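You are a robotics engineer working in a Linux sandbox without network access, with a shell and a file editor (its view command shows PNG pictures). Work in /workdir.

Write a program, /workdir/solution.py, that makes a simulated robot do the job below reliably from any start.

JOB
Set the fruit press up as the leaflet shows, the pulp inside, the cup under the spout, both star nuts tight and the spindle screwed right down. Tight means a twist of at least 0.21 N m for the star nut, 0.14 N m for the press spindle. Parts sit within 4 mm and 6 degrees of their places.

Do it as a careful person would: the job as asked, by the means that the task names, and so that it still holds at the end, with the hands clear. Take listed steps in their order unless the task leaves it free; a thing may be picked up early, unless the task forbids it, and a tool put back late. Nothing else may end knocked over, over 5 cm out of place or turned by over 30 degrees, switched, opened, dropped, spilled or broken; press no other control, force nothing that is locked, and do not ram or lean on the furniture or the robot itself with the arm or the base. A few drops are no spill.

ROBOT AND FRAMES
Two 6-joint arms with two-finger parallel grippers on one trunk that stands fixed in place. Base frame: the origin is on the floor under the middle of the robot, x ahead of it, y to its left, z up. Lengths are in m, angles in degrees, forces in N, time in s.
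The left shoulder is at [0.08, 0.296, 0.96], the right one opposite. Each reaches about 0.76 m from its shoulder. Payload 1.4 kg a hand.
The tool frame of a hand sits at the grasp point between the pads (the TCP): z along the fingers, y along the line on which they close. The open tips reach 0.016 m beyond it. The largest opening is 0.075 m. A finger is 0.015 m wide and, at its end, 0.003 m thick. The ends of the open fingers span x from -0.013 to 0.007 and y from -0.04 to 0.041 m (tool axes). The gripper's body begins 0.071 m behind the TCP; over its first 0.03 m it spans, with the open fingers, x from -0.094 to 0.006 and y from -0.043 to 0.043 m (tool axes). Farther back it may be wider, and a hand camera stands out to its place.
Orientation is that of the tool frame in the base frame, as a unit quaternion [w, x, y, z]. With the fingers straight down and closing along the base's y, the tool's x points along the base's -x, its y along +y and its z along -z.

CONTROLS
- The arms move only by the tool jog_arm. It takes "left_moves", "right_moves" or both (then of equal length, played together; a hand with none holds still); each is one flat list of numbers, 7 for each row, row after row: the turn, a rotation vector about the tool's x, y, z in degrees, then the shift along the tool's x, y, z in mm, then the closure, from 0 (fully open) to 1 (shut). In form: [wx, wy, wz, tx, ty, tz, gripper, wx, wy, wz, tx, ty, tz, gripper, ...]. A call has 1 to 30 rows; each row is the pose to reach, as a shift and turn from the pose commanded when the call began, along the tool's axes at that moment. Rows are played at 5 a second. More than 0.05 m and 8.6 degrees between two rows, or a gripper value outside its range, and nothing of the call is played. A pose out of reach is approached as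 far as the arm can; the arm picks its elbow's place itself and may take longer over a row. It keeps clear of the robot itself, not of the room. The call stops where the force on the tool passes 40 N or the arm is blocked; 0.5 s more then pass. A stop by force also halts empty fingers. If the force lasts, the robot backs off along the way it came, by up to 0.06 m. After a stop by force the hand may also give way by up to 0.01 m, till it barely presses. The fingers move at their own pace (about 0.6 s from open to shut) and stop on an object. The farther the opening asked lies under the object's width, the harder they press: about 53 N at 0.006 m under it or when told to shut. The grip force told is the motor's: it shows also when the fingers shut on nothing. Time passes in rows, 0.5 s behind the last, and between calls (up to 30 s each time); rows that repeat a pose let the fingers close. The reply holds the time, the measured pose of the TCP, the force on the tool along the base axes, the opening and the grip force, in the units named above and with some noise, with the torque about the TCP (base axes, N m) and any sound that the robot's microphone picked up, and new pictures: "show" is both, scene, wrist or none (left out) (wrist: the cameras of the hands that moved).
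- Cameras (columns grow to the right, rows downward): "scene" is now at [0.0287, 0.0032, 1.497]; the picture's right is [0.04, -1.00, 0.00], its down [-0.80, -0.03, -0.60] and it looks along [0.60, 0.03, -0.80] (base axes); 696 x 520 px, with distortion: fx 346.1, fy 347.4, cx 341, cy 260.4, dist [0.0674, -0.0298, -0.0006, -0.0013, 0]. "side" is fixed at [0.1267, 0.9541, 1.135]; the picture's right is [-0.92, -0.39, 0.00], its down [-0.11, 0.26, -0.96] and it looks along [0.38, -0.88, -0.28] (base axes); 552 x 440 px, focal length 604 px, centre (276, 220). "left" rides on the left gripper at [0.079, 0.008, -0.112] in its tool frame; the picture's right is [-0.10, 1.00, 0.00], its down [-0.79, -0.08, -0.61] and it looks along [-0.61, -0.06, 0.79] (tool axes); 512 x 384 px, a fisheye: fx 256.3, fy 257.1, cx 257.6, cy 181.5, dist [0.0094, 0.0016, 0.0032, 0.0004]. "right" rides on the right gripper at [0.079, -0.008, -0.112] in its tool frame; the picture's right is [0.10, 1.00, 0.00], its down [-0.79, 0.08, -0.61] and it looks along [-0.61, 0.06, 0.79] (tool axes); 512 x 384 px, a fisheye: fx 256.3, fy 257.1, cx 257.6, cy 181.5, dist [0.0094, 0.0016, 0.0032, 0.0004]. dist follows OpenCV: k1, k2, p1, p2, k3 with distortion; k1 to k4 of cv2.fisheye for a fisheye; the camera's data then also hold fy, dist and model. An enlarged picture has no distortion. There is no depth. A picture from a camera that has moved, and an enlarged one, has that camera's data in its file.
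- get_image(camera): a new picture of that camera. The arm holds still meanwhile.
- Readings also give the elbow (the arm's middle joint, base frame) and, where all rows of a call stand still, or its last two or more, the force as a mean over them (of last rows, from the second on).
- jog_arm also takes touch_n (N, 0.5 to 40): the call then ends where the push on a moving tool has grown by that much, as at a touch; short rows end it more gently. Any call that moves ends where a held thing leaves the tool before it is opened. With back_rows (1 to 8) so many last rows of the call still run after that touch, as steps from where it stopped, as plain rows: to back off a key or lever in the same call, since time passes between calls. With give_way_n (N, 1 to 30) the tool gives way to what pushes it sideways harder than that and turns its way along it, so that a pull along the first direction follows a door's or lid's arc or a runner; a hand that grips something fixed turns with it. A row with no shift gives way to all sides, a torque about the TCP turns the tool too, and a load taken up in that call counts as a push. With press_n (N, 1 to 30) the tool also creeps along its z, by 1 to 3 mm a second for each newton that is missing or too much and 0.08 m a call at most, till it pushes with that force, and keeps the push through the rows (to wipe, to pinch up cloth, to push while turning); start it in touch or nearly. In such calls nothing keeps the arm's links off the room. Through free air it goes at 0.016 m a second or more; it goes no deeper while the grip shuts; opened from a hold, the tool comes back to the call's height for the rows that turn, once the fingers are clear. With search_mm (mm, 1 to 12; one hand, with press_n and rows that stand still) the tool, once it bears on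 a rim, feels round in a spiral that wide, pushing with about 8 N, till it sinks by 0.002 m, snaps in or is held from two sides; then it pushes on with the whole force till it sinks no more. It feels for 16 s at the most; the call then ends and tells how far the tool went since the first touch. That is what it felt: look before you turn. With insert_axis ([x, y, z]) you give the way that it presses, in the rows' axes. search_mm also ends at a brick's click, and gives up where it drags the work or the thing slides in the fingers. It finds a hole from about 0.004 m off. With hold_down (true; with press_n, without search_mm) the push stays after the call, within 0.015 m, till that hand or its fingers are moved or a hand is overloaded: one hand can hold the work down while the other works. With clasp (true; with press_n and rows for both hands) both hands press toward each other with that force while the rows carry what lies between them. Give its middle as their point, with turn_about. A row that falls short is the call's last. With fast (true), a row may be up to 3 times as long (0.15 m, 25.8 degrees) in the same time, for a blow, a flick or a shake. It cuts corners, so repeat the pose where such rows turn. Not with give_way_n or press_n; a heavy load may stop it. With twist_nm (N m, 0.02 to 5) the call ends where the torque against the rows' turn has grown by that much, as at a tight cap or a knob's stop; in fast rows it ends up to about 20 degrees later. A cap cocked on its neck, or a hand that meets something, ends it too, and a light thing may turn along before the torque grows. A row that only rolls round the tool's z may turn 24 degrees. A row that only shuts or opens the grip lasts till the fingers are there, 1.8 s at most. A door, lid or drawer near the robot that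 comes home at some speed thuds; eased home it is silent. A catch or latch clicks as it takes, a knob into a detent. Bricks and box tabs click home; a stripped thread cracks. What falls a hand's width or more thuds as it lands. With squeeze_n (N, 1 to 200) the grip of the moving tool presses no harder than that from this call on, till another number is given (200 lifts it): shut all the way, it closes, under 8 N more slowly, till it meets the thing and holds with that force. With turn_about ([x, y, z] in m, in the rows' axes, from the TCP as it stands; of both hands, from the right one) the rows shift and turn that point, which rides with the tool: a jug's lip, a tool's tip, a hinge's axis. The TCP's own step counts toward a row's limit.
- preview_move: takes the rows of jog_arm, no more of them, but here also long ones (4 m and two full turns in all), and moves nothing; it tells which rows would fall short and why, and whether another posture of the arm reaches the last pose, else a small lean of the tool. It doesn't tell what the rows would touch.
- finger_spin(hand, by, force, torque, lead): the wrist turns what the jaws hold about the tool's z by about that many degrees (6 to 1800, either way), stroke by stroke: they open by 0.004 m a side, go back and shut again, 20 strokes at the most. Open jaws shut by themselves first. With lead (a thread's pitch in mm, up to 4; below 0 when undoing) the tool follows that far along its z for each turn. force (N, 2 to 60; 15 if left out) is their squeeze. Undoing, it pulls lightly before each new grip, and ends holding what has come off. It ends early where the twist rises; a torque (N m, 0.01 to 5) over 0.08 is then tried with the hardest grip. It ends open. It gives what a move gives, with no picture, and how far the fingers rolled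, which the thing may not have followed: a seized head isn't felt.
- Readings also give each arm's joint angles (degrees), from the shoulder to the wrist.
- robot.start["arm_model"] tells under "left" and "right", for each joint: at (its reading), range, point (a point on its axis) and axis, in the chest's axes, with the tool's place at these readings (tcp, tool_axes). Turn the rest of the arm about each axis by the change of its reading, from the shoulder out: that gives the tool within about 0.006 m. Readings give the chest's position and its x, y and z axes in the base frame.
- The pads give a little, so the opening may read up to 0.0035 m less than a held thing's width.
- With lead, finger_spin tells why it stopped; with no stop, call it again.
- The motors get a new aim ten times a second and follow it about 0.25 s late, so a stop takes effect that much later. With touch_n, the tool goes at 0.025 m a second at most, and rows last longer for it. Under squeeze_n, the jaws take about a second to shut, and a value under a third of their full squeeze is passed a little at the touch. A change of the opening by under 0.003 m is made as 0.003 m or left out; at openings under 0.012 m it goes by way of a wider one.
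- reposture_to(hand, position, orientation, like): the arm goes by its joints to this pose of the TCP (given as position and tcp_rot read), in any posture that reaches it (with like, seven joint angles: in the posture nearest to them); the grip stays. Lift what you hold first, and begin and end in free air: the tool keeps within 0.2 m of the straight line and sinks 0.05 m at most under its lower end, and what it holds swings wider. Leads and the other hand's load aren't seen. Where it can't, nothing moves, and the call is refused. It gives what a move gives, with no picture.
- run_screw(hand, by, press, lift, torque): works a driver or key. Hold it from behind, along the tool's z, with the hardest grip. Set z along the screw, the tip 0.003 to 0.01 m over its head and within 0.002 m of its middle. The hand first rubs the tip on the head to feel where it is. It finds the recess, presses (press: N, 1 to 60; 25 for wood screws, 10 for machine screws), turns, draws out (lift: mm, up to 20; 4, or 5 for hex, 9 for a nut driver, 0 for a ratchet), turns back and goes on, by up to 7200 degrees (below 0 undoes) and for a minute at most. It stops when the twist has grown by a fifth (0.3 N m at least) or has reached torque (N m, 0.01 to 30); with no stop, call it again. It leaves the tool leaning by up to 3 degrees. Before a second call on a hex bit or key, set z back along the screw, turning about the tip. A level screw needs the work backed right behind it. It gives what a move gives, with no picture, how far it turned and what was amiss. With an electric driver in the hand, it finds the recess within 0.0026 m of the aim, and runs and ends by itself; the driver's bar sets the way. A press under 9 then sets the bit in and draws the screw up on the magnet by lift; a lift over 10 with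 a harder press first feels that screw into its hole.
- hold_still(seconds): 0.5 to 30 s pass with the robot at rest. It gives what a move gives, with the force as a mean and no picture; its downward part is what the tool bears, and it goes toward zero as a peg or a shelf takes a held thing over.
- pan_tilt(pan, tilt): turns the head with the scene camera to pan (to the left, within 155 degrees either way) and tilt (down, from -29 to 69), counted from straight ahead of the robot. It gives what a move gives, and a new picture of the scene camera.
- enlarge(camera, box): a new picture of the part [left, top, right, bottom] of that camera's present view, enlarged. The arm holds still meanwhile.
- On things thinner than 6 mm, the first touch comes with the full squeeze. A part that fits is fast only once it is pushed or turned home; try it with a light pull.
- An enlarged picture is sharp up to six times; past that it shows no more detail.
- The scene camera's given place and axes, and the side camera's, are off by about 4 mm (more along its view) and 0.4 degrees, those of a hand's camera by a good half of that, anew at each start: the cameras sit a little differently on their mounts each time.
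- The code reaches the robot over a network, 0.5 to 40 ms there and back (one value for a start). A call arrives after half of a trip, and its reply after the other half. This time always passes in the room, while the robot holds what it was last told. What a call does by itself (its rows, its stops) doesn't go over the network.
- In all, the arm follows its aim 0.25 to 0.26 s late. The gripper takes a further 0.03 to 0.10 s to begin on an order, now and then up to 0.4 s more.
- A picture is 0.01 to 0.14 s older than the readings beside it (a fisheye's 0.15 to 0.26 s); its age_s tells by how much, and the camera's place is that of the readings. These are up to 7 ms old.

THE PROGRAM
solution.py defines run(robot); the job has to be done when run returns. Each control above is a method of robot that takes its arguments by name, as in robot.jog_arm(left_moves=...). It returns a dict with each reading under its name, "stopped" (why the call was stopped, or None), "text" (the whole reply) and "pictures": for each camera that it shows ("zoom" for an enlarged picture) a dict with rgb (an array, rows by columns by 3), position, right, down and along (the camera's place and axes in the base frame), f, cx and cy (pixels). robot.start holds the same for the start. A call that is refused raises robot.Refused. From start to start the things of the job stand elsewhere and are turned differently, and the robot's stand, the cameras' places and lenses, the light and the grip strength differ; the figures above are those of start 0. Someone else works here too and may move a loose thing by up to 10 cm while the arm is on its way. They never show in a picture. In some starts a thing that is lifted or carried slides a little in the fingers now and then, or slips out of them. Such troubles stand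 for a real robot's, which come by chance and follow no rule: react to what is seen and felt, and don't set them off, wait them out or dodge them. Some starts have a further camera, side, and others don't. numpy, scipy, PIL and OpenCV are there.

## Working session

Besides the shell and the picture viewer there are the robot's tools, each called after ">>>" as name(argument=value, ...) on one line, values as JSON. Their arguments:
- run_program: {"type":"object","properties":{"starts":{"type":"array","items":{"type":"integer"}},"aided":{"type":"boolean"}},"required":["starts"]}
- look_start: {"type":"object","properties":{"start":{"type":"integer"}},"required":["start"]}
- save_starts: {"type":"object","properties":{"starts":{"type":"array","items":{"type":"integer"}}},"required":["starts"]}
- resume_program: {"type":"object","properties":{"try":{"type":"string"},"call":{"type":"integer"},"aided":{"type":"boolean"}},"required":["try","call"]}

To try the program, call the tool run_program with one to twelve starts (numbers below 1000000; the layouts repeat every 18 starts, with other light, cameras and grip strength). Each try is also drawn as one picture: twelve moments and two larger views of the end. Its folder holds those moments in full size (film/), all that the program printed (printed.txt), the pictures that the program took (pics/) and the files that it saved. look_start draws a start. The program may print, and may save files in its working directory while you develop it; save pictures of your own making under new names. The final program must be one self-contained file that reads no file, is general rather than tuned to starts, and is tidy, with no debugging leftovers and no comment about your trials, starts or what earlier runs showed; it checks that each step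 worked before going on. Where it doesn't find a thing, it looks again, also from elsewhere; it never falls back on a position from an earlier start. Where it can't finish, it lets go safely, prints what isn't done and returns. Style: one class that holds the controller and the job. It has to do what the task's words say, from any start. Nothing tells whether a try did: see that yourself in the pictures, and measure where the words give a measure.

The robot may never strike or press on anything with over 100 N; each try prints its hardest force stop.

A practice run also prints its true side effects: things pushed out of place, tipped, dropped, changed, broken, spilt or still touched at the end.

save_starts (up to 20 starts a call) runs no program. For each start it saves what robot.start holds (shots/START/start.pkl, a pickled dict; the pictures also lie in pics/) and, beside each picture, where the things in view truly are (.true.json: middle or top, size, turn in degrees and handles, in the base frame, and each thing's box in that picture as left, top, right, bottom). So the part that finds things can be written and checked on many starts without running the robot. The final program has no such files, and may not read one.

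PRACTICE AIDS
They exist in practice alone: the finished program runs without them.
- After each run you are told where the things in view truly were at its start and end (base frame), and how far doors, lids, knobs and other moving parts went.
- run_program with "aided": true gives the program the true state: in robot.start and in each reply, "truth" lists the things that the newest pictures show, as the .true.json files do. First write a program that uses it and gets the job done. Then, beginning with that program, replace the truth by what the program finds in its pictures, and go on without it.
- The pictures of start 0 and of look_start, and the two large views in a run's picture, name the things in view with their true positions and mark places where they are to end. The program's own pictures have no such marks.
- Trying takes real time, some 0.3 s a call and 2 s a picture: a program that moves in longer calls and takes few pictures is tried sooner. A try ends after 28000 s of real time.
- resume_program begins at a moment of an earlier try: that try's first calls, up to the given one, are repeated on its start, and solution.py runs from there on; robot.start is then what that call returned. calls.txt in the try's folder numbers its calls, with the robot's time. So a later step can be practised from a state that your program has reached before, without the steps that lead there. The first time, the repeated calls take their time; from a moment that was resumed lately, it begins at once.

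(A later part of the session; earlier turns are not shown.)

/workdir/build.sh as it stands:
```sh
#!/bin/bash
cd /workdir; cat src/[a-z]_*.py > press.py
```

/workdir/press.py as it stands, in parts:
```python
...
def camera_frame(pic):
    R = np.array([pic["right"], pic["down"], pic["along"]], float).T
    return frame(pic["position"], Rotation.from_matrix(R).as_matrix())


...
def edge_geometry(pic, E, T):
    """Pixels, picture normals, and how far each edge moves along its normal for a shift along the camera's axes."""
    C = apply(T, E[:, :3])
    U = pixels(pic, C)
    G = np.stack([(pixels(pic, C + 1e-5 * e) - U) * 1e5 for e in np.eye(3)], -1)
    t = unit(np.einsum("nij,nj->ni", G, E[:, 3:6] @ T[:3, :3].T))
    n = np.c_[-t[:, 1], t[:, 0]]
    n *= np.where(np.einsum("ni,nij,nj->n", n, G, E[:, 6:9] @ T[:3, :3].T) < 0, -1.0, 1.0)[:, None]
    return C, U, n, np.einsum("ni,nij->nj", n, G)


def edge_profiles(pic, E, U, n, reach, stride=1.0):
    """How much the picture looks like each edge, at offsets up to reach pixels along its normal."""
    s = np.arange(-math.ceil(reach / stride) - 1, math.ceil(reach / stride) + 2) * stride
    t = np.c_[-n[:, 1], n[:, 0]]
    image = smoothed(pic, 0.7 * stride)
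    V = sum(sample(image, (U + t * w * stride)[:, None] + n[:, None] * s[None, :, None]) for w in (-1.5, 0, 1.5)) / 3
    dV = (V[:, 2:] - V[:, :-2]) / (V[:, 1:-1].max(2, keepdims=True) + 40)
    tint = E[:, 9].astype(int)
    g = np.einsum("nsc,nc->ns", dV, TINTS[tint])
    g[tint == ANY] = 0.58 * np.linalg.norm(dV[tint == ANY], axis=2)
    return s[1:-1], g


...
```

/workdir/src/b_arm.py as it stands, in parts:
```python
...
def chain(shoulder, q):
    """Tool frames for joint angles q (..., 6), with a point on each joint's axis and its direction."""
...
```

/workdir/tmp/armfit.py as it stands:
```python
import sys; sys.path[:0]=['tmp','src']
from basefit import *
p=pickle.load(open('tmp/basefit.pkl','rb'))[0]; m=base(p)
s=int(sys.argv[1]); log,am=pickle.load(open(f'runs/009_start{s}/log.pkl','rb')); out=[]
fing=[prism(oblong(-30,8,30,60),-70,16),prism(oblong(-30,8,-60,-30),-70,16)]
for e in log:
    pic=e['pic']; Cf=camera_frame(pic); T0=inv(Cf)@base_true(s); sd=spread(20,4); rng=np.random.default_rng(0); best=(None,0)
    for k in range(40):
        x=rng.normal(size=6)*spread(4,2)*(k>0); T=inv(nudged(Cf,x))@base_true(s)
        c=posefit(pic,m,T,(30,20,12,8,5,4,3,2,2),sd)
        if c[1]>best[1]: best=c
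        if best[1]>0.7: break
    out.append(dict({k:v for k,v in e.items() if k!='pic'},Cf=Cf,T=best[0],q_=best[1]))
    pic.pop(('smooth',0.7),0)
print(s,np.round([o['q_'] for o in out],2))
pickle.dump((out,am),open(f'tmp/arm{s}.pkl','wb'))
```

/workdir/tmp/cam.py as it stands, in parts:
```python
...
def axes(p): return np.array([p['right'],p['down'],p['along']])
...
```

View /workdir/tmp/m.png

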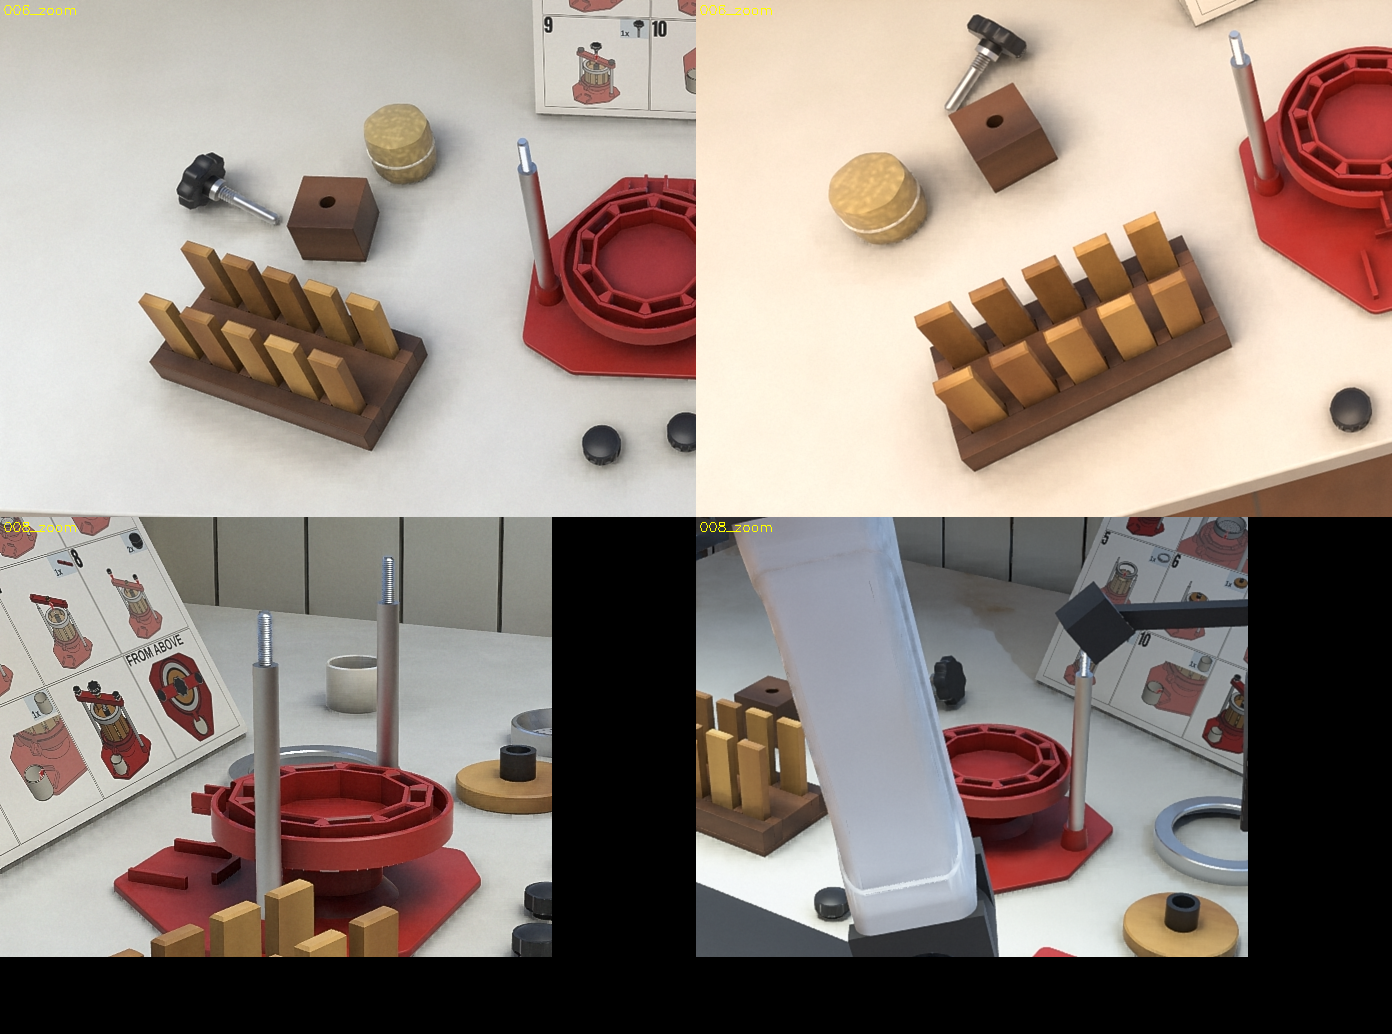

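```bash
cd /workdir; mkdir -p old; cp src/a_vision.py old/a_vision.py; sed -i "s#sys.path\[:0\]=\['tmp','src'\]#sys.path[:0]=['tmp','old']#" tmp/basefit.py tmp/partfit.py tmp/armfit.py; rm src/a_vision.py; mv src/b_arm.py src/e_arm.py
cat > src/a_frames.py <<'E'
"""Sets up the fruit press as its leaflet shows.

The parts are found by colour and measured by fitting their edges to the pictures. The press base serves as
the landmark on which both arms and all cameras are calibrated. Grips and paths are chosen for reach and clearance.
"""
import functools
import itertools
import math

import cv2
import numpy as np
from scipy.spatial.transform import Rotation

MM = 0.001
UP = np.array([0.0, 0.0, 1.0])


# ---------------------------------------------------------------- frames

def frame(p=(0, 0, 0), R=None):
    T = np.eye(4)
    T[:3, 3] = p
    if R is not None:
        T[:3, :3] = R
    return T


def rot(w):
    return cv2.Rodrigues(np.asarray(w, float))[0]


def rotvec(R):
    return Rotation.from_matrix(R[:3, :3]).as_rotvec()


def turns(axis, a):
    """Rotations by the angles a (radians) about one of the three axes."""
    R = np.zeros(np.shape(a) + (3, 3))
    i, j = (axis + 1) % 3, (axis + 2) % 3
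    R[..., axis, axis] = 1
    R[..., i, i] = R[..., j, j] = np.cos(a)
    R[..., j, i] = np.sin(a)
    R[..., i, j] = -np.sin(a)
    return R


def spun(axis, deg):
    return frame(R=turns(axis, math.radians(deg)))


def flat(x, y, z, yaw=0.0):
    return frame((x, y, z)) @ spun(2, yaw)


def shift(x=0.0, y=0.0, z=0.0):
    """A frame shifted by so many millimetres."""
    return frame(np.array([x, y, z]) * MM)


def inv(T):
    return frame(-T[:3, :3].T @ T[:3, 3], T[:3, :3].T)


def apply(T, P):
    return np.asarray(P, float) @ T[:3, :3].T + T[:3, 3]


def nudged(T, x):
    """T shifted by x[:3] and turned about its own origin by x[3:], both in the outer axes."""
    return frame(T[:3, 3] + x[:3], rot(x[3:]) @ T[:3, :3])


def gap_to(A, B):
    """The nudge that takes A to B."""
    return np.r_[B[:3, 3] - A[:3, 3], rotvec(B[:3, :3] @ A[:3, :3].T)]


def unit(v):
    v = np.asarray(v, float)
    return v / np.maximum(np.linalg.norm(v, axis=-1, keepdims=True), 1e-12)


def norm(v):
    return float(np.linalg.norm(v))


def heading(v):
    return math.degrees(math.atan2(v[1], v[0]))


def wrap(deg, period=360.0):
    return (deg + period / 2) % period - period / 2


def lean(T):
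    return math.degrees(math.acos(min(1.0, max(-1.0, T[2, 2]))))


def spread(mm, deg):
    """A nudge from one value or three for the shift and for the turn."""
    return np.r_[np.ones(3) * mm * MM, np.radians(np.ones(3) * deg)]


def doubt(mm, deg, T=np.eye(4)):
    """The covariance of a nudge whose standard deviations are given along the axes of T."""
    A = np.kron(np.eye(2), T[:3, :3]) * spread(mm, deg)
    return A @ A.T
E
cat > src/b_shapes.py <<'E'


# ---------------------------------------------------------------- shapes (drawn in mm)

ANY, LIGHT, RED, DARK, WOOD, BROWN, GREY = range(7)
TINTS = np.array([[0, 0, 0], [.6, .2, .2], [1, -.5, -.5], [-.33, -.33, -.33], [.1, .9, -1], [-.2, -.4, -.4], [-.5, -.3, -.1]],
                 np.float32)


def edge_rows(P, tangent, side, tint, faces=None):
    """Edge samples: place, tangent, the side with more of the tint, the tint, and two face normals.

    An edge with face normals counts only where it is an outline, with just one of the two faces in view.
    """
    columns = (np.asarray(P) * MM, tangent, side, [tint]) + (faces or (np.zeros(3), np.zeros(3)))
    return np.hstack([np.broadcast_to(c, (len(P), np.shape(c)[-1])) for c in columns])


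def line(a, b, side, tint, faces=None, step=4.0):
    a, b = np.array(a, float), np.array(b, float)
    n = max(2, round(norm(b - a) / step))
    return edge_rows(a + (b - a) * ((np.arange(n) + 0.5) / n)[:, None], unit(b - a), unit(side), tint, faces)


def sides(corners, z):
    """Ends and outward normal of each side of a level polygon whose corners run anticlockwise."""
    C = np.c_[np.array(corners, float), np.full(len(corners), z)]
    return [(a, b, np.cross(unit(b - a), UP)) for a, b in zip(C, np.roll(C, -1, 0))]


def outline(corners, z, tint, inward=1, trim=1.5):
    return np.vstack([line(a + trim * unit(b - a), b - trim * unit(b - a), -inward * n, tint) for a, b, n in sides(corners, z)])


def slab(corners, z0, z1, tint, trim=1.5, step=4.0):
    """The outline edges of an upright prism."""
    out = []
    for z, cap in ((z0, -UP), (z1, UP)):
        out += [line(a + trim * unit(b - a), b - trim * unit(b - a), -n - cap, tint, (n, cap), step) for a, b, n in sides(corners, z)]
    walls = sides(corners, z0)
    if z1 - z0 > 4 * trim:
        out += [line(b + trim * UP, b + (z1 - z0 - trim) * UP, -n - m, tint, (n, m), step)
                for (_, b, n), (_, _, m) in zip(walls, walls[1:] + walls[:1])]
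    return np.vstack(out)


def around(r, z, at=(0, 0), n=12):
    a = np.arange(n) * 2 * math.pi / n
    return np.c_[at[0] + r * np.cos(a), at[1] + r * np.sin(a), np.full(n, z)]


def circle(r, z, tint, side=(-1, 0), at=(0, 0), cap=0):
    """A level circle; side is (outward, upward). With cap it is a cylinder's upper (1) or lower (-1) outline."""
    n = int(np.clip(1.6 * r, 24, 90))
    out = around(1, 0, n=n)
    if cap:
        return edge_rows(around(r, z, at, n), np.cross(UP, out), -out - cap * UP, tint, (out, cap * UP))
    return edge_rows(around(r, z, at, n), np.cross(UP, out), out * side[0] + UP * side[1], tint)


def oblong(x0, x1, y0, y1):
    return [(x0, y0), (x1, y0), (x1, y1), (x0, y1)]


def decagon(apothem):
    return around(apothem / math.cos(math.pi / 10), 0, n=10)[:, :2]


def points(xs, ys, zs):
    return np.array(list(itertools.product(xs, ys, zs)), float)


def tube(r, z0, z1, bore=0.0, at=(0, 0)):
    return "tube", np.array([at[0], at[1], bore, r, z0, z1]) * MM


def prism(corners, z0, z1):
    walls = [np.r_[n, n @ a * MM] for a, _, n in sides(corners, 0)]
    return "hull", np.vstack(walls + [[0, 0, 1, z1 * MM], [0, 0, -1, -z0 * MM]])


def shape(edges=(), barrels=(), solids=(), inside=(), outside=(), period=0, radius=0):
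    """A thing's model.

    barrels are upright cylinders (x, y, r, z0, z1, tint), whose outlines depend on the view; inside lists
    (colour, points) that the thing covers and outside points just clear of it; period is the turn after which it
    looks the same (0 if it is round) and radius bounds it from its origin.
    """
    return {"edges": np.vstack([np.zeros((0, 16)), *edges]), "barrels": list(barrels), "solids": list(solids),
            "inside": [(c, np.vstack(P) * MM) for c, *P in inside], "outside": np.vstack([np.zeros((0, 3)), *outside]) * MM,
            "period": period, "radius": radius * MM}


def edges_from(model, eye):
    out = [model["edges"]]
    for x, y, r, z0, z1, tint in model["barrels"]:
        d = eye[:2] / MM - (x, y)
        half = math.degrees(math.acos(min(1.0, r / max(norm(d), 1e-6))))
        for s in (1, -1):
            e = spun(2, heading(d) + s * half)[:3, 0]
            out.append(line(e * r + [x, y, z0], e * r + [x, y, z1], -e, tint, step=3))
    return np.vstack(out)


def hidden(solids, P, eye, skin=0.4 * MM):
    """Which of the points P lie behind one of the solids, each shrunk by skin, as seen from eye."""
    D = eye - P
    out = np.zeros(len(P), bool)
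    for kind, s in solids:
        if kind == "hull":
            rate = D @ s[:, :3].T
            t = (s[:, 3] - skin - P @ s[:, :3].T) / np.where(np.abs(rate) < 1e-9, 1e-9, rate)
            enter = np.where(rate <= -1e-9, t, 0).max(1).clip(0)
            out |= enter < np.where(rate > -1e-9, t, 1).min(1).clip(None, 1)
        else:
            dz = np.where(np.abs(D[:, 2]) < 1e-9, 1e-9, D[:, 2])
            ta, tb = (s[4] + skin - P[:, 2]) / dz, (s[5] - skin - P[:, 2]) / dz
            t0, t1 = np.minimum(ta, tb).clip(0), np.maximum(ta, tb).clip(None, 1)
            q, d = P[:, :2] - s[:2], D[:, :2]
            tm = np.clip(-(q * d).sum(1) / ((d * d).sum(1) + 1e-12), t0, np.maximum(t0, t1))
            r0, r1, rm = (np.hypot(*(q + d * t[:, None]).T) for t in (t0, t1, tm))
            out |= (t0 < t1) & (rm < s[3] - skin) & (np.maximum(r0, r1) > s[2] + skin)
    return out


def distance(solids, P):
    """Distance from the points P to the nearest of the solids, negative inside."""
    out = np.full(len(P), np.inf)
    for kind, s in solids:
        if kind == "hull":
            d = (P @ s[:, :3].T - s[:, 3]).max(1)
        else:
            r = np.hypot(P[:, 0] - s[0], P[:, 1] - s[1])
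            across = np.maximum(r - s[3], s[2] - r) if s[2] else r - s[3]
            along = np.maximum(s[4] - P[:, 2], P[:, 2] - s[5])
            d = np.hypot(across.clip(0), along.clip(0)) + np.maximum(across, along).clip(None, 0)
        out = np.minimum(out, d)
    return out
E
cat > src/c_parts.py <<'E'


# ---------------------------------------------------------------- the parts (mm)

POST_Y, POST_SHOULDER, STUD_TOP = 86.4, 168.0, 197.0
RING_TOP, SLOT_RADIUS, WELL_FLOOR = 69.3, 50.7, 54.0
STAVE_WIDTH, STAVE_THICKNESS, STAVE_LENGTH = 24.0, 9.0, 90.0
RACK_POCKETS = [shift(x, y, 6) for y in (-26, 26) for x in (-72, -36, 0, 36, 72)]
RACK_TOP, BLOCK_TOP = 24.0, 55.0
SPINDLE_COLLAR, KNOB_BOTTOM, KNOB_TOP, KNOB_RADIUS = 55.0, 68.0, 82.0, 24.0


def base_shape():
    foot = [(-74, -60), (-46, -104), (46, -104), (134, -34), (134, 34), (46, 104), (-46, 104), (-74, 60)]
    edges = [slab(foot, 0, 4.6, RED, 6, 6), circle(72, 64.7, ANY)[3:-2], circle(68, 64.7, LIGHT, (1, 0))[3:-2],
             circle(72, 47.3, LIGHT, (0, 1))[3:-2], outline(decagon(42.4), RING_TOP, LIGHT, -1, 2),
             outline(decagon(59.6), RING_TOP, LIGHT, 1, 2), outline(oblong(71.3, 74.3, -16, 16), 12.9, LIGHT, 1, 1)]
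    edges += [outline(np.array(oblong(46, 55.5, -12.4, 12.4)) @ spun(2, 18 + 36 * k)[:2, :2].T, RING_TOP, LIGHT, -1, 2)
              for k in range(10)]
    solids = [prism(foot, 0, 4.6), tube(72, 47.3, WELL_FLOOR), tube(72, 47.3, 64.7, 68), tube(59.6, 47.3, RING_TOP, 44),
              prism(oblong(60, 90, -10, 10), 47.3, 63), tube(24, 0, 47.3)]
    barrels = []
    for s in (1, -1):
        at, rail = (0, s * POST_Y), oblong(84, 124, s * 29 - 2, s * 29 + 2)
        edges += [circle(7, POST_SHOULDER, ANY, at=at)[::2], circle(3.3, STUD_TOP, ANY, at=at)[::2], outline(rail, 12.9, LIGHT, 1, 1)]
        barrels += [(*at, 7, 120, 160, ANY), (*at, 4, 176, 192, ANY)]
        solids += [tube(7, 0, POST_SHOULDER, 0, at), tube(4, 0, STUD_TOP, 0, at), tube(11, 0, 20, 0, at), prism(rail, 0, 12.9)]
    rim = np.vstack([np.linspace(a, b, 5)[:-1] for a, b, _ in sides(foot, 3)])
    return shape(edges, barrels, solids, [(RED, around(64, 62), rim * [0.92, 0.92, 1])], [rim * [1.09, 1.09, 1]], 360, 220)


def stave_shape():
    section = oblong(-STAVE_WIDTH / 2, STAVE_WIDTH / 2, -STAVE_THICKNESS / 2, STAVE_THICKNESS / 2)
    return shape([slab(section, 0, STAVE_LENGTH, WOOD, 1.5, 2.5)], [], [prism(section, 0, STAVE_LENGTH)],
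                 [(WOOD, points([0, -8, 8], [0], [45, 8, 26, 64, 82]))],
                 [points([-19, 19], [0], [15, 45, 75]), points([0], [0], [-8, 98])], 180, 92)


def rack_shape(filled):
    """The rack with a stave in each of the pockets listed."""
    body, stave = oblong(-98, 98, -45, 45), stave_shape()
    edges, solids = [slab(body, 0, RACK_TOP, BROWN, 3, 5)], [prism(body, 0, RACK_TOP)]
    inside = [(BROWN, points([-92, 92], [0, -38, 38], [20]), points([-54, -18, 18, 54], [-40, 40], [20]))]
    for k in filled:
        x, y, z = RACK_POCKETS[k][:3, 3] / MM
        edges.append(stave["edges"][stave["edges"][:, 2] > 0.03][::2] + np.r_[RACK_POCKETS[k][:3, 3], np.zeros(13)])
        solids.append(prism(oblong(x - 12, x + 12, y - 4.5, y + 4.5), z, z + STAVE_LENGTH))
        inside.append((WOOD, points([x], [y], [55, 88])))
    return shape(edges, [], solids, inside, [points([-110, 110], [-30, 0, 30], [12]), points([-70, 0, 70], [-58, 58], [12])], 360, 150)


def spindle_shape():
    knob = (0, 0, KNOB_RADIUS - 1.5, KNOB_BOTTOM + 2, KNOB_TOP - 2, DARK)
    middle = (KNOB_BOTTOM + KNOB_TOP) / 2
    return shape([circle(KNOB_RADIUS - 2, KNOB_TOP, DARK, cap=1), circle(KNOB_RADIUS - 2, KNOB_BOTTOM, DARK, cap=-1),
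                  circle(5, 0.5, ANY, cap=-1), circle(9, SPINDLE_COLLAR, ANY, cap=-1)],
                 [knob, (0, 0, 5.3, 2, 42, ANY), (0, 0, 9, SPINDLE_COLLAR + 1, KNOB_BOTTOM - 1, ANY)],
                 [tube(5.5, 0, SPINDLE_COLLAR), tube(9, SPINDLE_COLLAR, KNOB_BOTTOM), tube(KNOB_RADIUS - 2, KNOB_BOTTOM, KNOB_TOP)],
                 [(DARK, points([0], [0], [middle]), around(17, KNOB_BOTTOM + 3), around(17, KNOB_TOP - 3)),
                  (GREY, points([0], [0], [6, 16, 26, 36, 46]))],
                 [points([0], [-30, 30], [middle]), points([0], [-22, 22], [KNOB_BOTTOM - 9, KNOB_TOP + 9])], 360, 88)


def beam_shape():
    bar = oblong(-102, 102, -15, 15)
    edges = [slab(bar, 0, 16, RED, 5), circle(12, 24, WOOD), circle(6.1, 24, WOOD, (1, 0))]
    edges += [circle(4.4, 16, LIGHT, (1, 0), (s * POST_Y, 0)) for s in (1, -1)]
    return shape(edges, [], [prism(bar, 0, 16), tube(12, 0, 24)],
                 [(RED, points([-30, 30, -60, 60, -96, 96], [-10, 10], [14])), (WOOD, around(9, 24, n=4))],
                 [points([-80, -30, 30, 80], [-26, 26], [8]), points([-113, 113], [-8, 8], [8])], 180, 106)


def block_shape():
    body = oblong(-26, 26, -26, 26)
    return shape([slab(body, 0, BLOCK_TOP, BROWN), circle(6, BLOCK_TOP, LIGHT, (1, 0))], [], [prism(body, 0, BLOCK_TOP)],
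                 [(BROWN, points([-21, 21], [-21, 21], [BLOCK_TOP - 3, 4]), around(14, BLOCK_TOP, n=4))], [around(48, 26)], 90, 68)


SHAPES = {
    "base": base_shape(), "stave": stave_shape(), "spindle": spindle_shape(), "beam": beam_shape(), "block": block_shape(),
    "rack": rack_shape([]),
    "strainer": shape([circle(41.3, 18, ANY), circle(37.8, 18, ANY), circle(41.5, 0, GREY, cap=-1), circle(32, 4, ANY)], [],
                      [tube(41.5, 0, 18, 37.5), tube(41.5, 0, 4)],
                      [(GREY, around(12, 4, n=6), around(26, 5), around(37, 12))], [around(53, 9)], 0, 46),
    "parcel": shape([circle(28, 54, WOOD, cap=1), circle(28, 0, WOOD, cap=-1)], [(0, 0, 29.7, 12, 42, WOOD)], [tube(29.5, 0, 54)],
                    [(WOOD, points([0], [0], [54, 42]), around(23, 52), around(23, 4))], [around(50, 27)], 0, 62),
    "hoop": shape([circle(62.5, 16, ANY), circle(47, 16, ANY), circle(62.5, 0, GREY, cap=-1), circle(47, 12.5, ANY)], [],
                  [tube(62.5, 0, 16, 58.5), tube(62.5, 12.5, 16, 47)],
                  [(GREY, around(52, 16, n=18), around(59, 16, n=18))], [around(25, 8), around(74, 8)], 0, 66),
    "plate": shape([circle(44.5, 13, WOOD, cap=1), circle(44.5, 0, WOOD, cap=-1), circle(12.8, 34, ANY), circle(8.7, 34, ANY),
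                    circle(12.8, 13, DARK, cap=-1)], [(0, 0, 12.8, 15, 32, DARK)], [tube(44.5, 0, 13), tube(12.8, 0, 34)],
                   [(WOOD, around(39, 12, n=16)), (DARK, around(6, 30, n=6))], [around(55, 6)], 0, 48),
    "cup": shape([circle(25, 40, ANY), circle(22.4, 40, LIGHT, (1, 0)), circle(25, 0, ANY, cap=-1)], [(0, 0, 25, 4, 36, ANY)],
                 [tube(25, 0, 40, 22.4), tube(25, 0, 3)],
                 [(GREY, points([0], [0], [40]), around(9, 40, n=6), around(18, 40))], [around(44, 20)], 0, 48),
    "nut": shape([circle(14.2, 16, DARK, cap=1), circle(14.2, 5, DARK, cap=-1), circle(10, 0, DARK, cap=-1)],
                 [(0, 0, 14.5, 6, 15, DARK)], [tube(14.5, 5, 17), tube(10, 0, 17)],
                 [(DARK, points([0], [0], [10]), around(10, 11, n=8))], [around(23, 9), around(30, 9)], 0, 23),
}


def kind_of(name):
    return name.rstrip("0123456789")


def lying_spindle():
    """The spindle's frame when it rests on its knob's rim and its tip, with the knob over the origin and the tip toward x."""
    slope = math.degrees(math.atan2(KNOB_RADIUS - 1.5 - 5.3, KNOB_BOTTOM))
    return shift(0, 0, KNOB_RADIUS - 1.5) @ spun(1, slope - 90) @ shift(0, 0, -KNOB_BOTTOM)
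E
cat > src/d_pictures.py <<'E'


# ---------------------------------------------------------------- pictures
# A picture is the robot's dict with one more entry: "frame", the camera's calibrated place.

def camera_frame(pic):
    R = np.array([pic["right"], pic["down"], pic["along"]], float).T
    return frame(pic["position"], Rotation.from_matrix(R).as_matrix())


def pixels(pic, P):
    C = apply(inv(pic["frame"]), P)
    z = np.maximum(C[..., 2], 1e-3)
    x, y = C[..., 0] / z, C[..., 1] / z
    k = pic.get("dist")
    if k is not None and pic.get("model") == "fisheye":
        r = np.hypot(x, y) + 1e-9
        t = np.arctan(r)
        s = t * (1 + k[0] * t ** 2 + k[1] * t ** 4 + k[2] * t ** 6 + k[3] * t ** 8) / r
        x, y = x * s, y * s
    elif k is not None:
        q = np.minimum(x * x + y * y, 2.5)
        s = 1 + k[0] * q + k[1] * q * q + k[4] * q ** 3
        x, y = x * s + 2 * k[2] * x * y + k[3] * (q + 2 * x * x), y * s + k[2] * (q + 2 * y * y) + 2 * k[3] * x * y
    return np.stack([pic["cx"] + pic["f"] * x, pic["cy"] + pic.get("fy", pic["f"]) * y], -1)


def in_picture(pic, U, margin=3):
    h, w = pic["rgb"].shape[:2]
    return (U[..., 0] > margin) & (U[..., 0] < w - margin) & (U[..., 1] > margin) & (U[..., 1] < h - margin)


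def sample(image, U):
    U = U.astype(np.float32) - 0.5
    return cv2.remap(image, U[..., 0], U[..., 1], cv2.INTER_LINEAR, borderMode=cv2.BORDER_REPLICATE)


def smoothed(pic, sigma):
    if ("smooth", sigma) not in pic:
        pic["smooth", sigma] = cv2.GaussianBlur(pic["rgb"].astype(np.float32), (0, 0), sigma)
    return pic["smooth", sigma]


def colours(pic):
    """Each pixel's colour class, judged against the bare table around it (which is LIGHT)."""
    if "colours" not in pic:
        rgb = smoothed(pic, 0.7) + 4
        small = cv2.resize(rgb, None, fx=0.125, fy=0.125, interpolation=cv2.INTER_AREA)
        level = small.min(2)
        bare = (level > 0.72 * small.max(2)) & (level > 0.86 * cv2.dilate(cv2.blur(level, (3, 3)), np.ones((9, 9), np.uint8)))
        weight = (bare & (level > 0.5 * np.percentile(level, 90))).astype(np.float32)[..., None] + 1e-6
        sums = [cv2.GaussianBlur(a, (0, 0), 3) + 1e-3 * a.mean((0, 1)) for a in (small * weight, weight.repeat(3, 2))]
        r, g, b = cv2.split(rgb / cv2.resize(sums[0] / sums[1], rgb.shape[1::-1]))
        warm = r > 1.3 * b
        pic["colours"] = np.select([r > 1.9 * g, warm & (g > 1.32 * b), warm, np.maximum(r, b) < 0.47, (r < 0.86) | (b > 1.1 * r)],
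                                   [RED, WOOD, BROWN, DARK, GREY], LIGHT).astype(np.uint8)
    return pic["colours"]


def colours_at(pic, P):
    """The colour classes at the points P; ANY outside the picture."""
    U = pixels(pic, P)
    seen = in_picture(pic, U, 1)
    U = np.where(seen[..., None], U, 0).astype(int)
    return np.where(seen, colours(pic)[U[..., 1], U[..., 0]], ANY)


def colour_match(pic, model, T, offsets=np.zeros((1, 3))):
    """How well the model's colours fit the picture at T, for each of the offsets: 1 at best."""
    hits = [colours_at(pic, apply(T, P) + offsets[:, None]) == colour for colour, P in model["inside"]]
    spills = colours_at(pic, apply(T, model["outside"]) + offsets[:, None]) == model["inside"][0][0]
    return np.hstack(hits).mean(1) - 0.5 * spills.mean(1)


def candidates(pic, model, rest, ground, count):
    """The frames where the model's colours fit best, for a thing that lies as rest does on one of the points ground."""
    colour, anchor = model["inside"][0][0], apply(rest, model["inside"][0][1][0])
    ground = ground[colours_at(pic, ground + anchor[2] * UP) == colour]
    period = model["period"] if lean(rest) < 1 else 360
    found = []
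    for yaw in np.arange(0, period, 6 if model["radius"] > 0.1 else 10) if period else [0]:
        T = spun(2, yaw) @ frame(-anchor * [1, 1, 0]) @ rest
        score = colour_match(pic, model, T, ground)
        found += [(score[i], frame(ground[i]) @ T) for i in np.argsort(-score)[:12 if period else 400] if score[i] > 0.4]
    best = []
    for score, T in sorted(found, key=lambda f: -f[0]):
        if len(best) < count and all(norm(T[:3, 3] - B[:3, 3]) > 0.012 or norm(T[:3, 0] - B[:3, 0]) > 0.3 for B in best):
            best.append(T)
    return best


def unblocked(P, eye, blockers):
    """Which of the points P are hidden from eye by none of the blockers (solids, frame, skin)."""
    keep = np.ones(len(P), bool)
    for solids, B, skin in blockers:
        keep[keep] = ~hidden(solids, apply(inv(B), P[keep]), apply(inv(B), eye), skin)
    return keep


def seen_edges(pic, model, T, blockers=()):
    eye = apply(inv(T), pic["frame"][:3, 3])
    E = edges_from(model, eye)
    view = unit(eye - E[:, :3])
    E = E[((view * E[:, 10:13]).sum(1) * (view * E[:, 13:16]).sum(1) <= 0) & (np.abs((view * E[:, 3:6]).sum(1)) < 0.97)]
    E = E[in_picture(pic, pixels(pic, apply(T, E[:, :3])))]
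    return E[unblocked(apply(T, E[:, :3]), pic["frame"][:3, 3], [(model["solids"], T, 0.4 * MM), *blockers])]


def edge_geometry(pic, E, T):
    """Pixels, picture normals, and how far each edge moves along its normal for a nudge of T."""
    P = apply(T, E[:, :3])
    U = pixels(pic, P)
    G = np.stack([(pixels(pic, P + 1e-5 * e) - U) * 1e5 for e in np.eye(3)], -1)
    t = unit(np.einsum("nij,nj->ni", G, E[:, 3:6] @ T[:3, :3].T))
    n = np.c_[-t[:, 1], t[:, 0]]
    n *= np.where(np.einsum("ni,nij,nj->n", n, G, E[:, 6:9] @ T[:3, :3].T) < 0, -1.0, 1.0)[:, None]
    G = np.einsum("ni,nij->nj", n, G)
    return U, n, np.c_[G, np.cross(P - T[:3, 3], G)]


def find_edges(pic, E, U, n, reach):
    """Offset of the likeliest edge within reach pixels along each normal, and its strength (0 where there is none)."""
    stride = 1.0 if reach < 9 else 2.0 if reach < 24 else 3.0
    s = np.arange(-math.ceil(reach / stride) - 2, math.ceil(reach / stride) + 3) * stride
    image, t = smoothed(pic, 0.7 * stride), np.c_[-n[:, 1], n[:, 0]]
    V = sum(sample(image, (U + t * w * stride)[:, None] + n[:, None] * s[None, :, None]) for w in (-1.5, 0, 1.5)) / 3
    dV = (V[:, 2:] - V[:, :-2]) / (V[:, 1:-1].max(2, keepdims=True) + 40)
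    tint = E[:, 9].astype(int)
    g = np.einsum("nsc,nc->ns", dV, TINTS[tint])
    g[tint == ANY] = 0.58 * np.linalg.norm(dV[tint == ANY], axis=2)
    a, b, c, s = g[:, :-2], g[:, 1:-1], g[:, 2:], s[2:-2]
    merit = np.where((b >= a) & (b > c) & (b > 0.025), np.sqrt(b.clip(0, 0.35)) * np.exp(-0.8 * (s / reach) ** 2), 0)
    i, k = np.arange(len(E)), merit.argmax(1)
    a, b, c, found = a[i, k], b[i, k], c[i, k], merit[i, k] > 0
    return np.where(found, s[k] + stride * 0.5 * (a - c) / np.minimum(a - 2 * b + c, -1e-9), 0), np.where(found, b, 0)


def fit_edges(pic, model, prior, covariance, blockers=(), start=None, reach=0.008):
    """Fits the model's edges to the picture, from start and searching reach metres wide at first.

    Gives the frame, the share of the edges that were met there, and the information that they hold on its nudge.
    """
    T = prior if start is None else start
    scale = pic["f"] / norm(T[:3, 3] - pic["frame"][:3, 3])
    finest = max(2.0, 0.0006 * scale)
    stiffness = np.linalg.inv(covariance)
    for step, width in enumerate([*np.geomspace(max(min(reach * scale, 45), finest), finest, 7), finest]):
        if step % 2 == 0:
            E = seen_edges(pic, model, T, blockers)
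        if len(E) < 12:
            return prior, 0.0, np.zeros((6, 6))
        U, n, J = edge_geometry(pic, E, T)
        d, strength = find_edges(pic, E, U, n, width)
        x, pull = np.zeros(6), stiffness @ gap_to(prior, T)
        for _ in range(4):
            w = np.sqrt(strength.clip(0, 0.2) / 0.2) / (1 + ((d - J @ x) / (0.3 * width)) ** 2) / (0.5 * width) ** 2
            H = J.T @ (J * w[:, None])
            x = np.linalg.solve(H + stiffness, J.T @ (w * d) - pull)
        T = nudged(T, x)
    return T, float(np.mean((np.abs(d - J @ x) < 0.6 * finest) & (strength > 0))), H
E
./build.sh
cat > tmp/vis.py <<'E'
import sys; sys.path[:0]=['/workdir/tmp','/workdir']
from press import *
import glob,json,pickle,time
import cam
np.set_printoptions(suppress=True,linewidth=200,precision=2)
def load(f):
    p=cam.load(f); p['frame']=camera_frame(p); return p
def truth(s,name):
    o={}
    for f in glob.glob(f'/workdir/shots/{s}/pics/*.true.json'):
        for t in json.load(open(f))['things']:
            if t['name']==name: o[tuple(t['centre'])]=t
    return list(o.values())
def base_true(s):
    t=truth(s,'press base')[0]; return flat(*t['centre'][:2],0.74,t['yaw']-90)@frame((-0.030,0,0))
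def draw(pic,items,sc=1.5,bl=()):
    im=cv2.resize(pic['rgb'][:,:,::-1],None,fx=sc,fy=sc,interpolation=cv2.INTER_CUBIC)
    for m,T,*c in items:
        E=seen_edges(pic,m,T,bl); U=pixels(pic,apply(T,E[:,:3]))*sc-.5
        for u in U: cv2.circle(im,(int(u[0]*8),int(u[1]*8)),7,c[0] if c else (0,255,0),-1,cv2.LINE_AA,3)
    return im
def grid(ims,nc,f='tmp/m.png'):
    h=max(i.shape[0] for i in ims); w=max(i.shape[1] for i in ims); g=np.zeros((h*-(-len(ims)//nc),w*nc,3),np.uint8)
    for k,i in enumerate(ims): g[k//nc*h:k//nc*h+i.shape[0],k%nc*w:k%nc*w+i.shape[1]]=i
    cv2.imwrite(f,g)
PAL=np.array([[0,0,0],[255,255,255],[0,0,255],[40,40,40],[0,220,255],[30,80,140],[220,170,130]],np.uint8)
def scene(s): return load(sorted(glob.glob(f'/workdir/survey/{s}/*scene.png'))[-1])
def rectified(p,im,z=.75,step=.002):
    Y,X=np.meshgrid(np.arange(.62,-.62,-step),np.arange(.84,.12,-step)); return sample(im,pixels(p,np.stack([X,Y,0*X+z],-1)))
E
cat > tmp/t1.py <<'E'
from vis import *
grid([rectified(p,PAL[colours(p)]) for p in map(scene,(0,1,3,7,9,13,14,15,17))],3)
E
timeout 100 python3 tmp/t1.py
```

```text
(no output)
```

View /workdir/tmp/m.png

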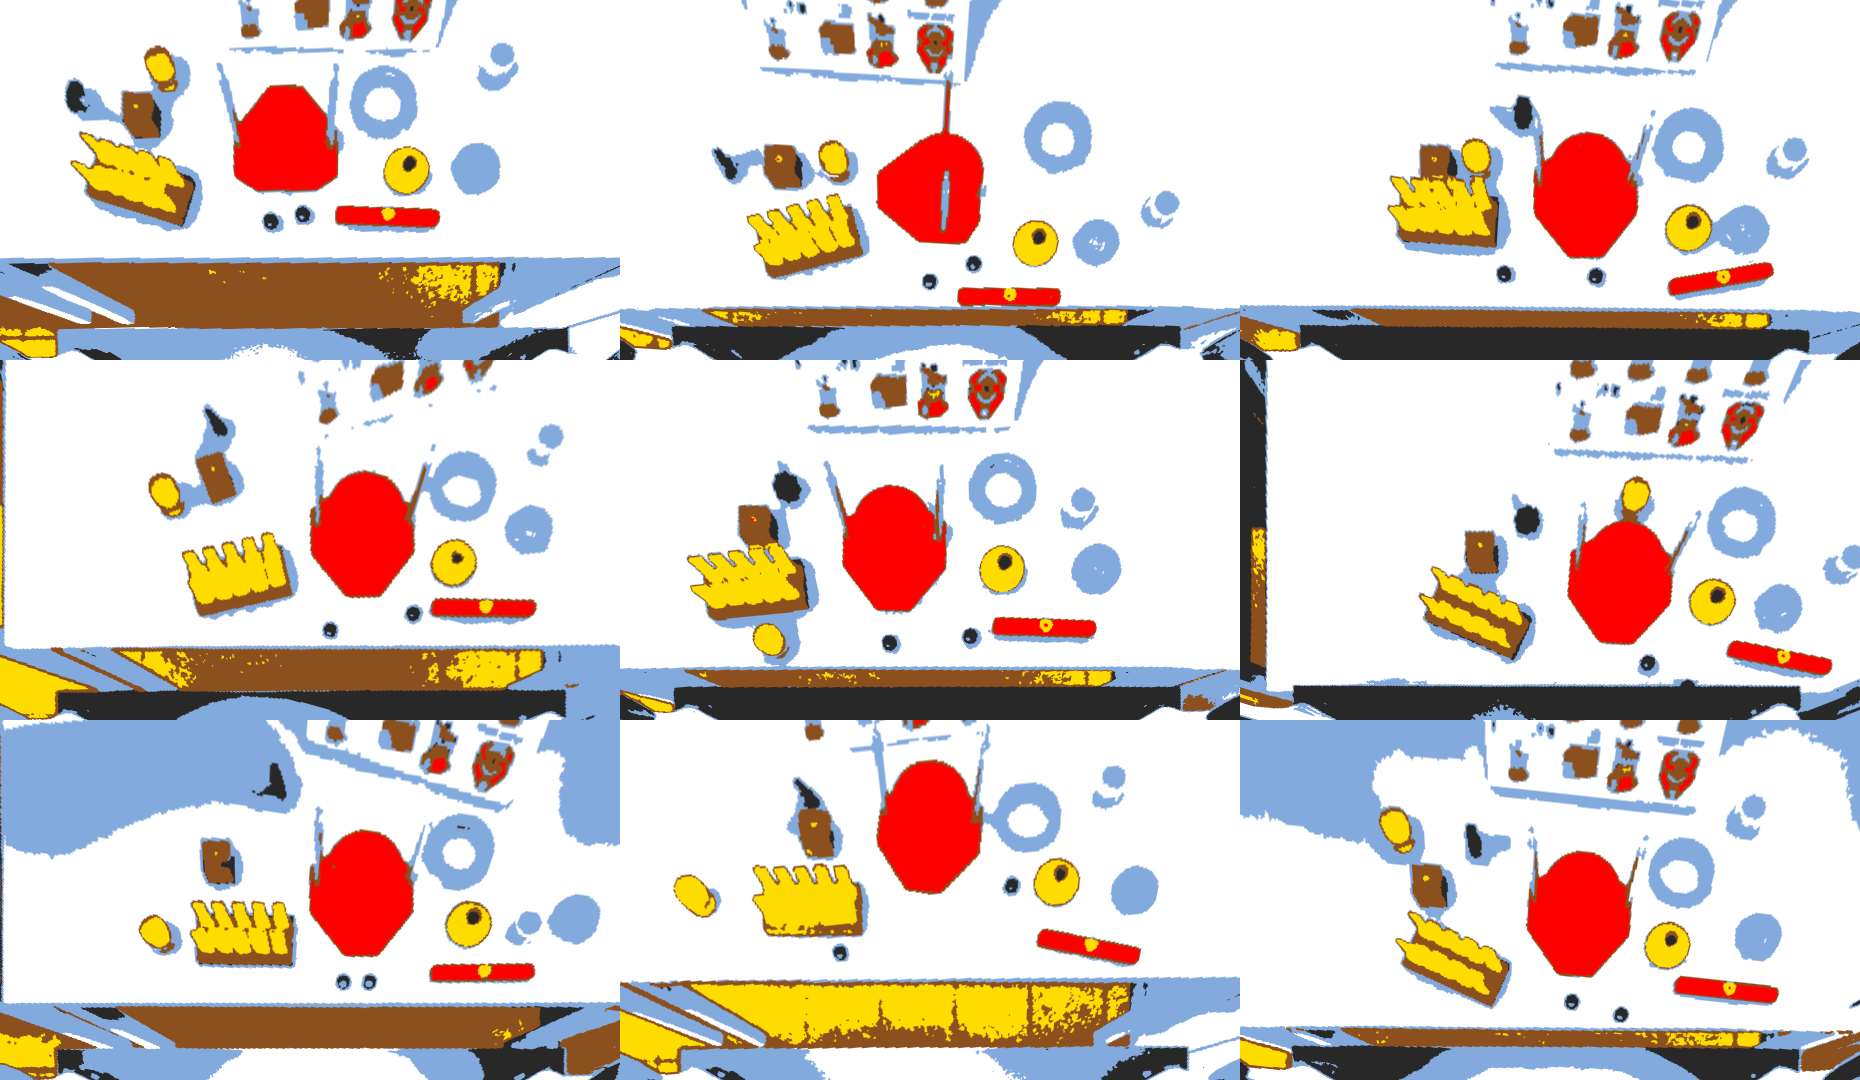

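```bash
cd /workdir; cat > tmp/t1.py <<'E'
from vis import *
log=pickle.load(open('runs/010_start4/log.pkl','rb')); sh=np.array([.06,.3,.96]); A=[];B=[]
for l in log:
    T,P,X=chain(sh,l['q']); J=np.vstack([np.cross(X,T[:3,3]-P).T,X.T]); r=l['r']
    A.append(l['aim']-l['q']); B.append(J.T@np.r_[r.get('left_mean force',r['left_force']),r['left_ft_torque']])
A=np.array(A);B=np.array(B)
for j in range(6):
    c=np.polyfit(A[:,j],B[:,j],1); print(j+1,c,np.std(np.polyval(c,A[:,j])-B[:,j]).round(3))
E
timeout 100 python3 tmp/t1.py
```

```text
1 [-51.25   0.01] 0.611
2 [16.19  0.87] 1.035
3 [-127.75   -0.34] 0.963
4 [69.25  0.21] 1.194
5 [-1.05  0.05] 0.168
6 [-6.39 -0.01] 0.167
```

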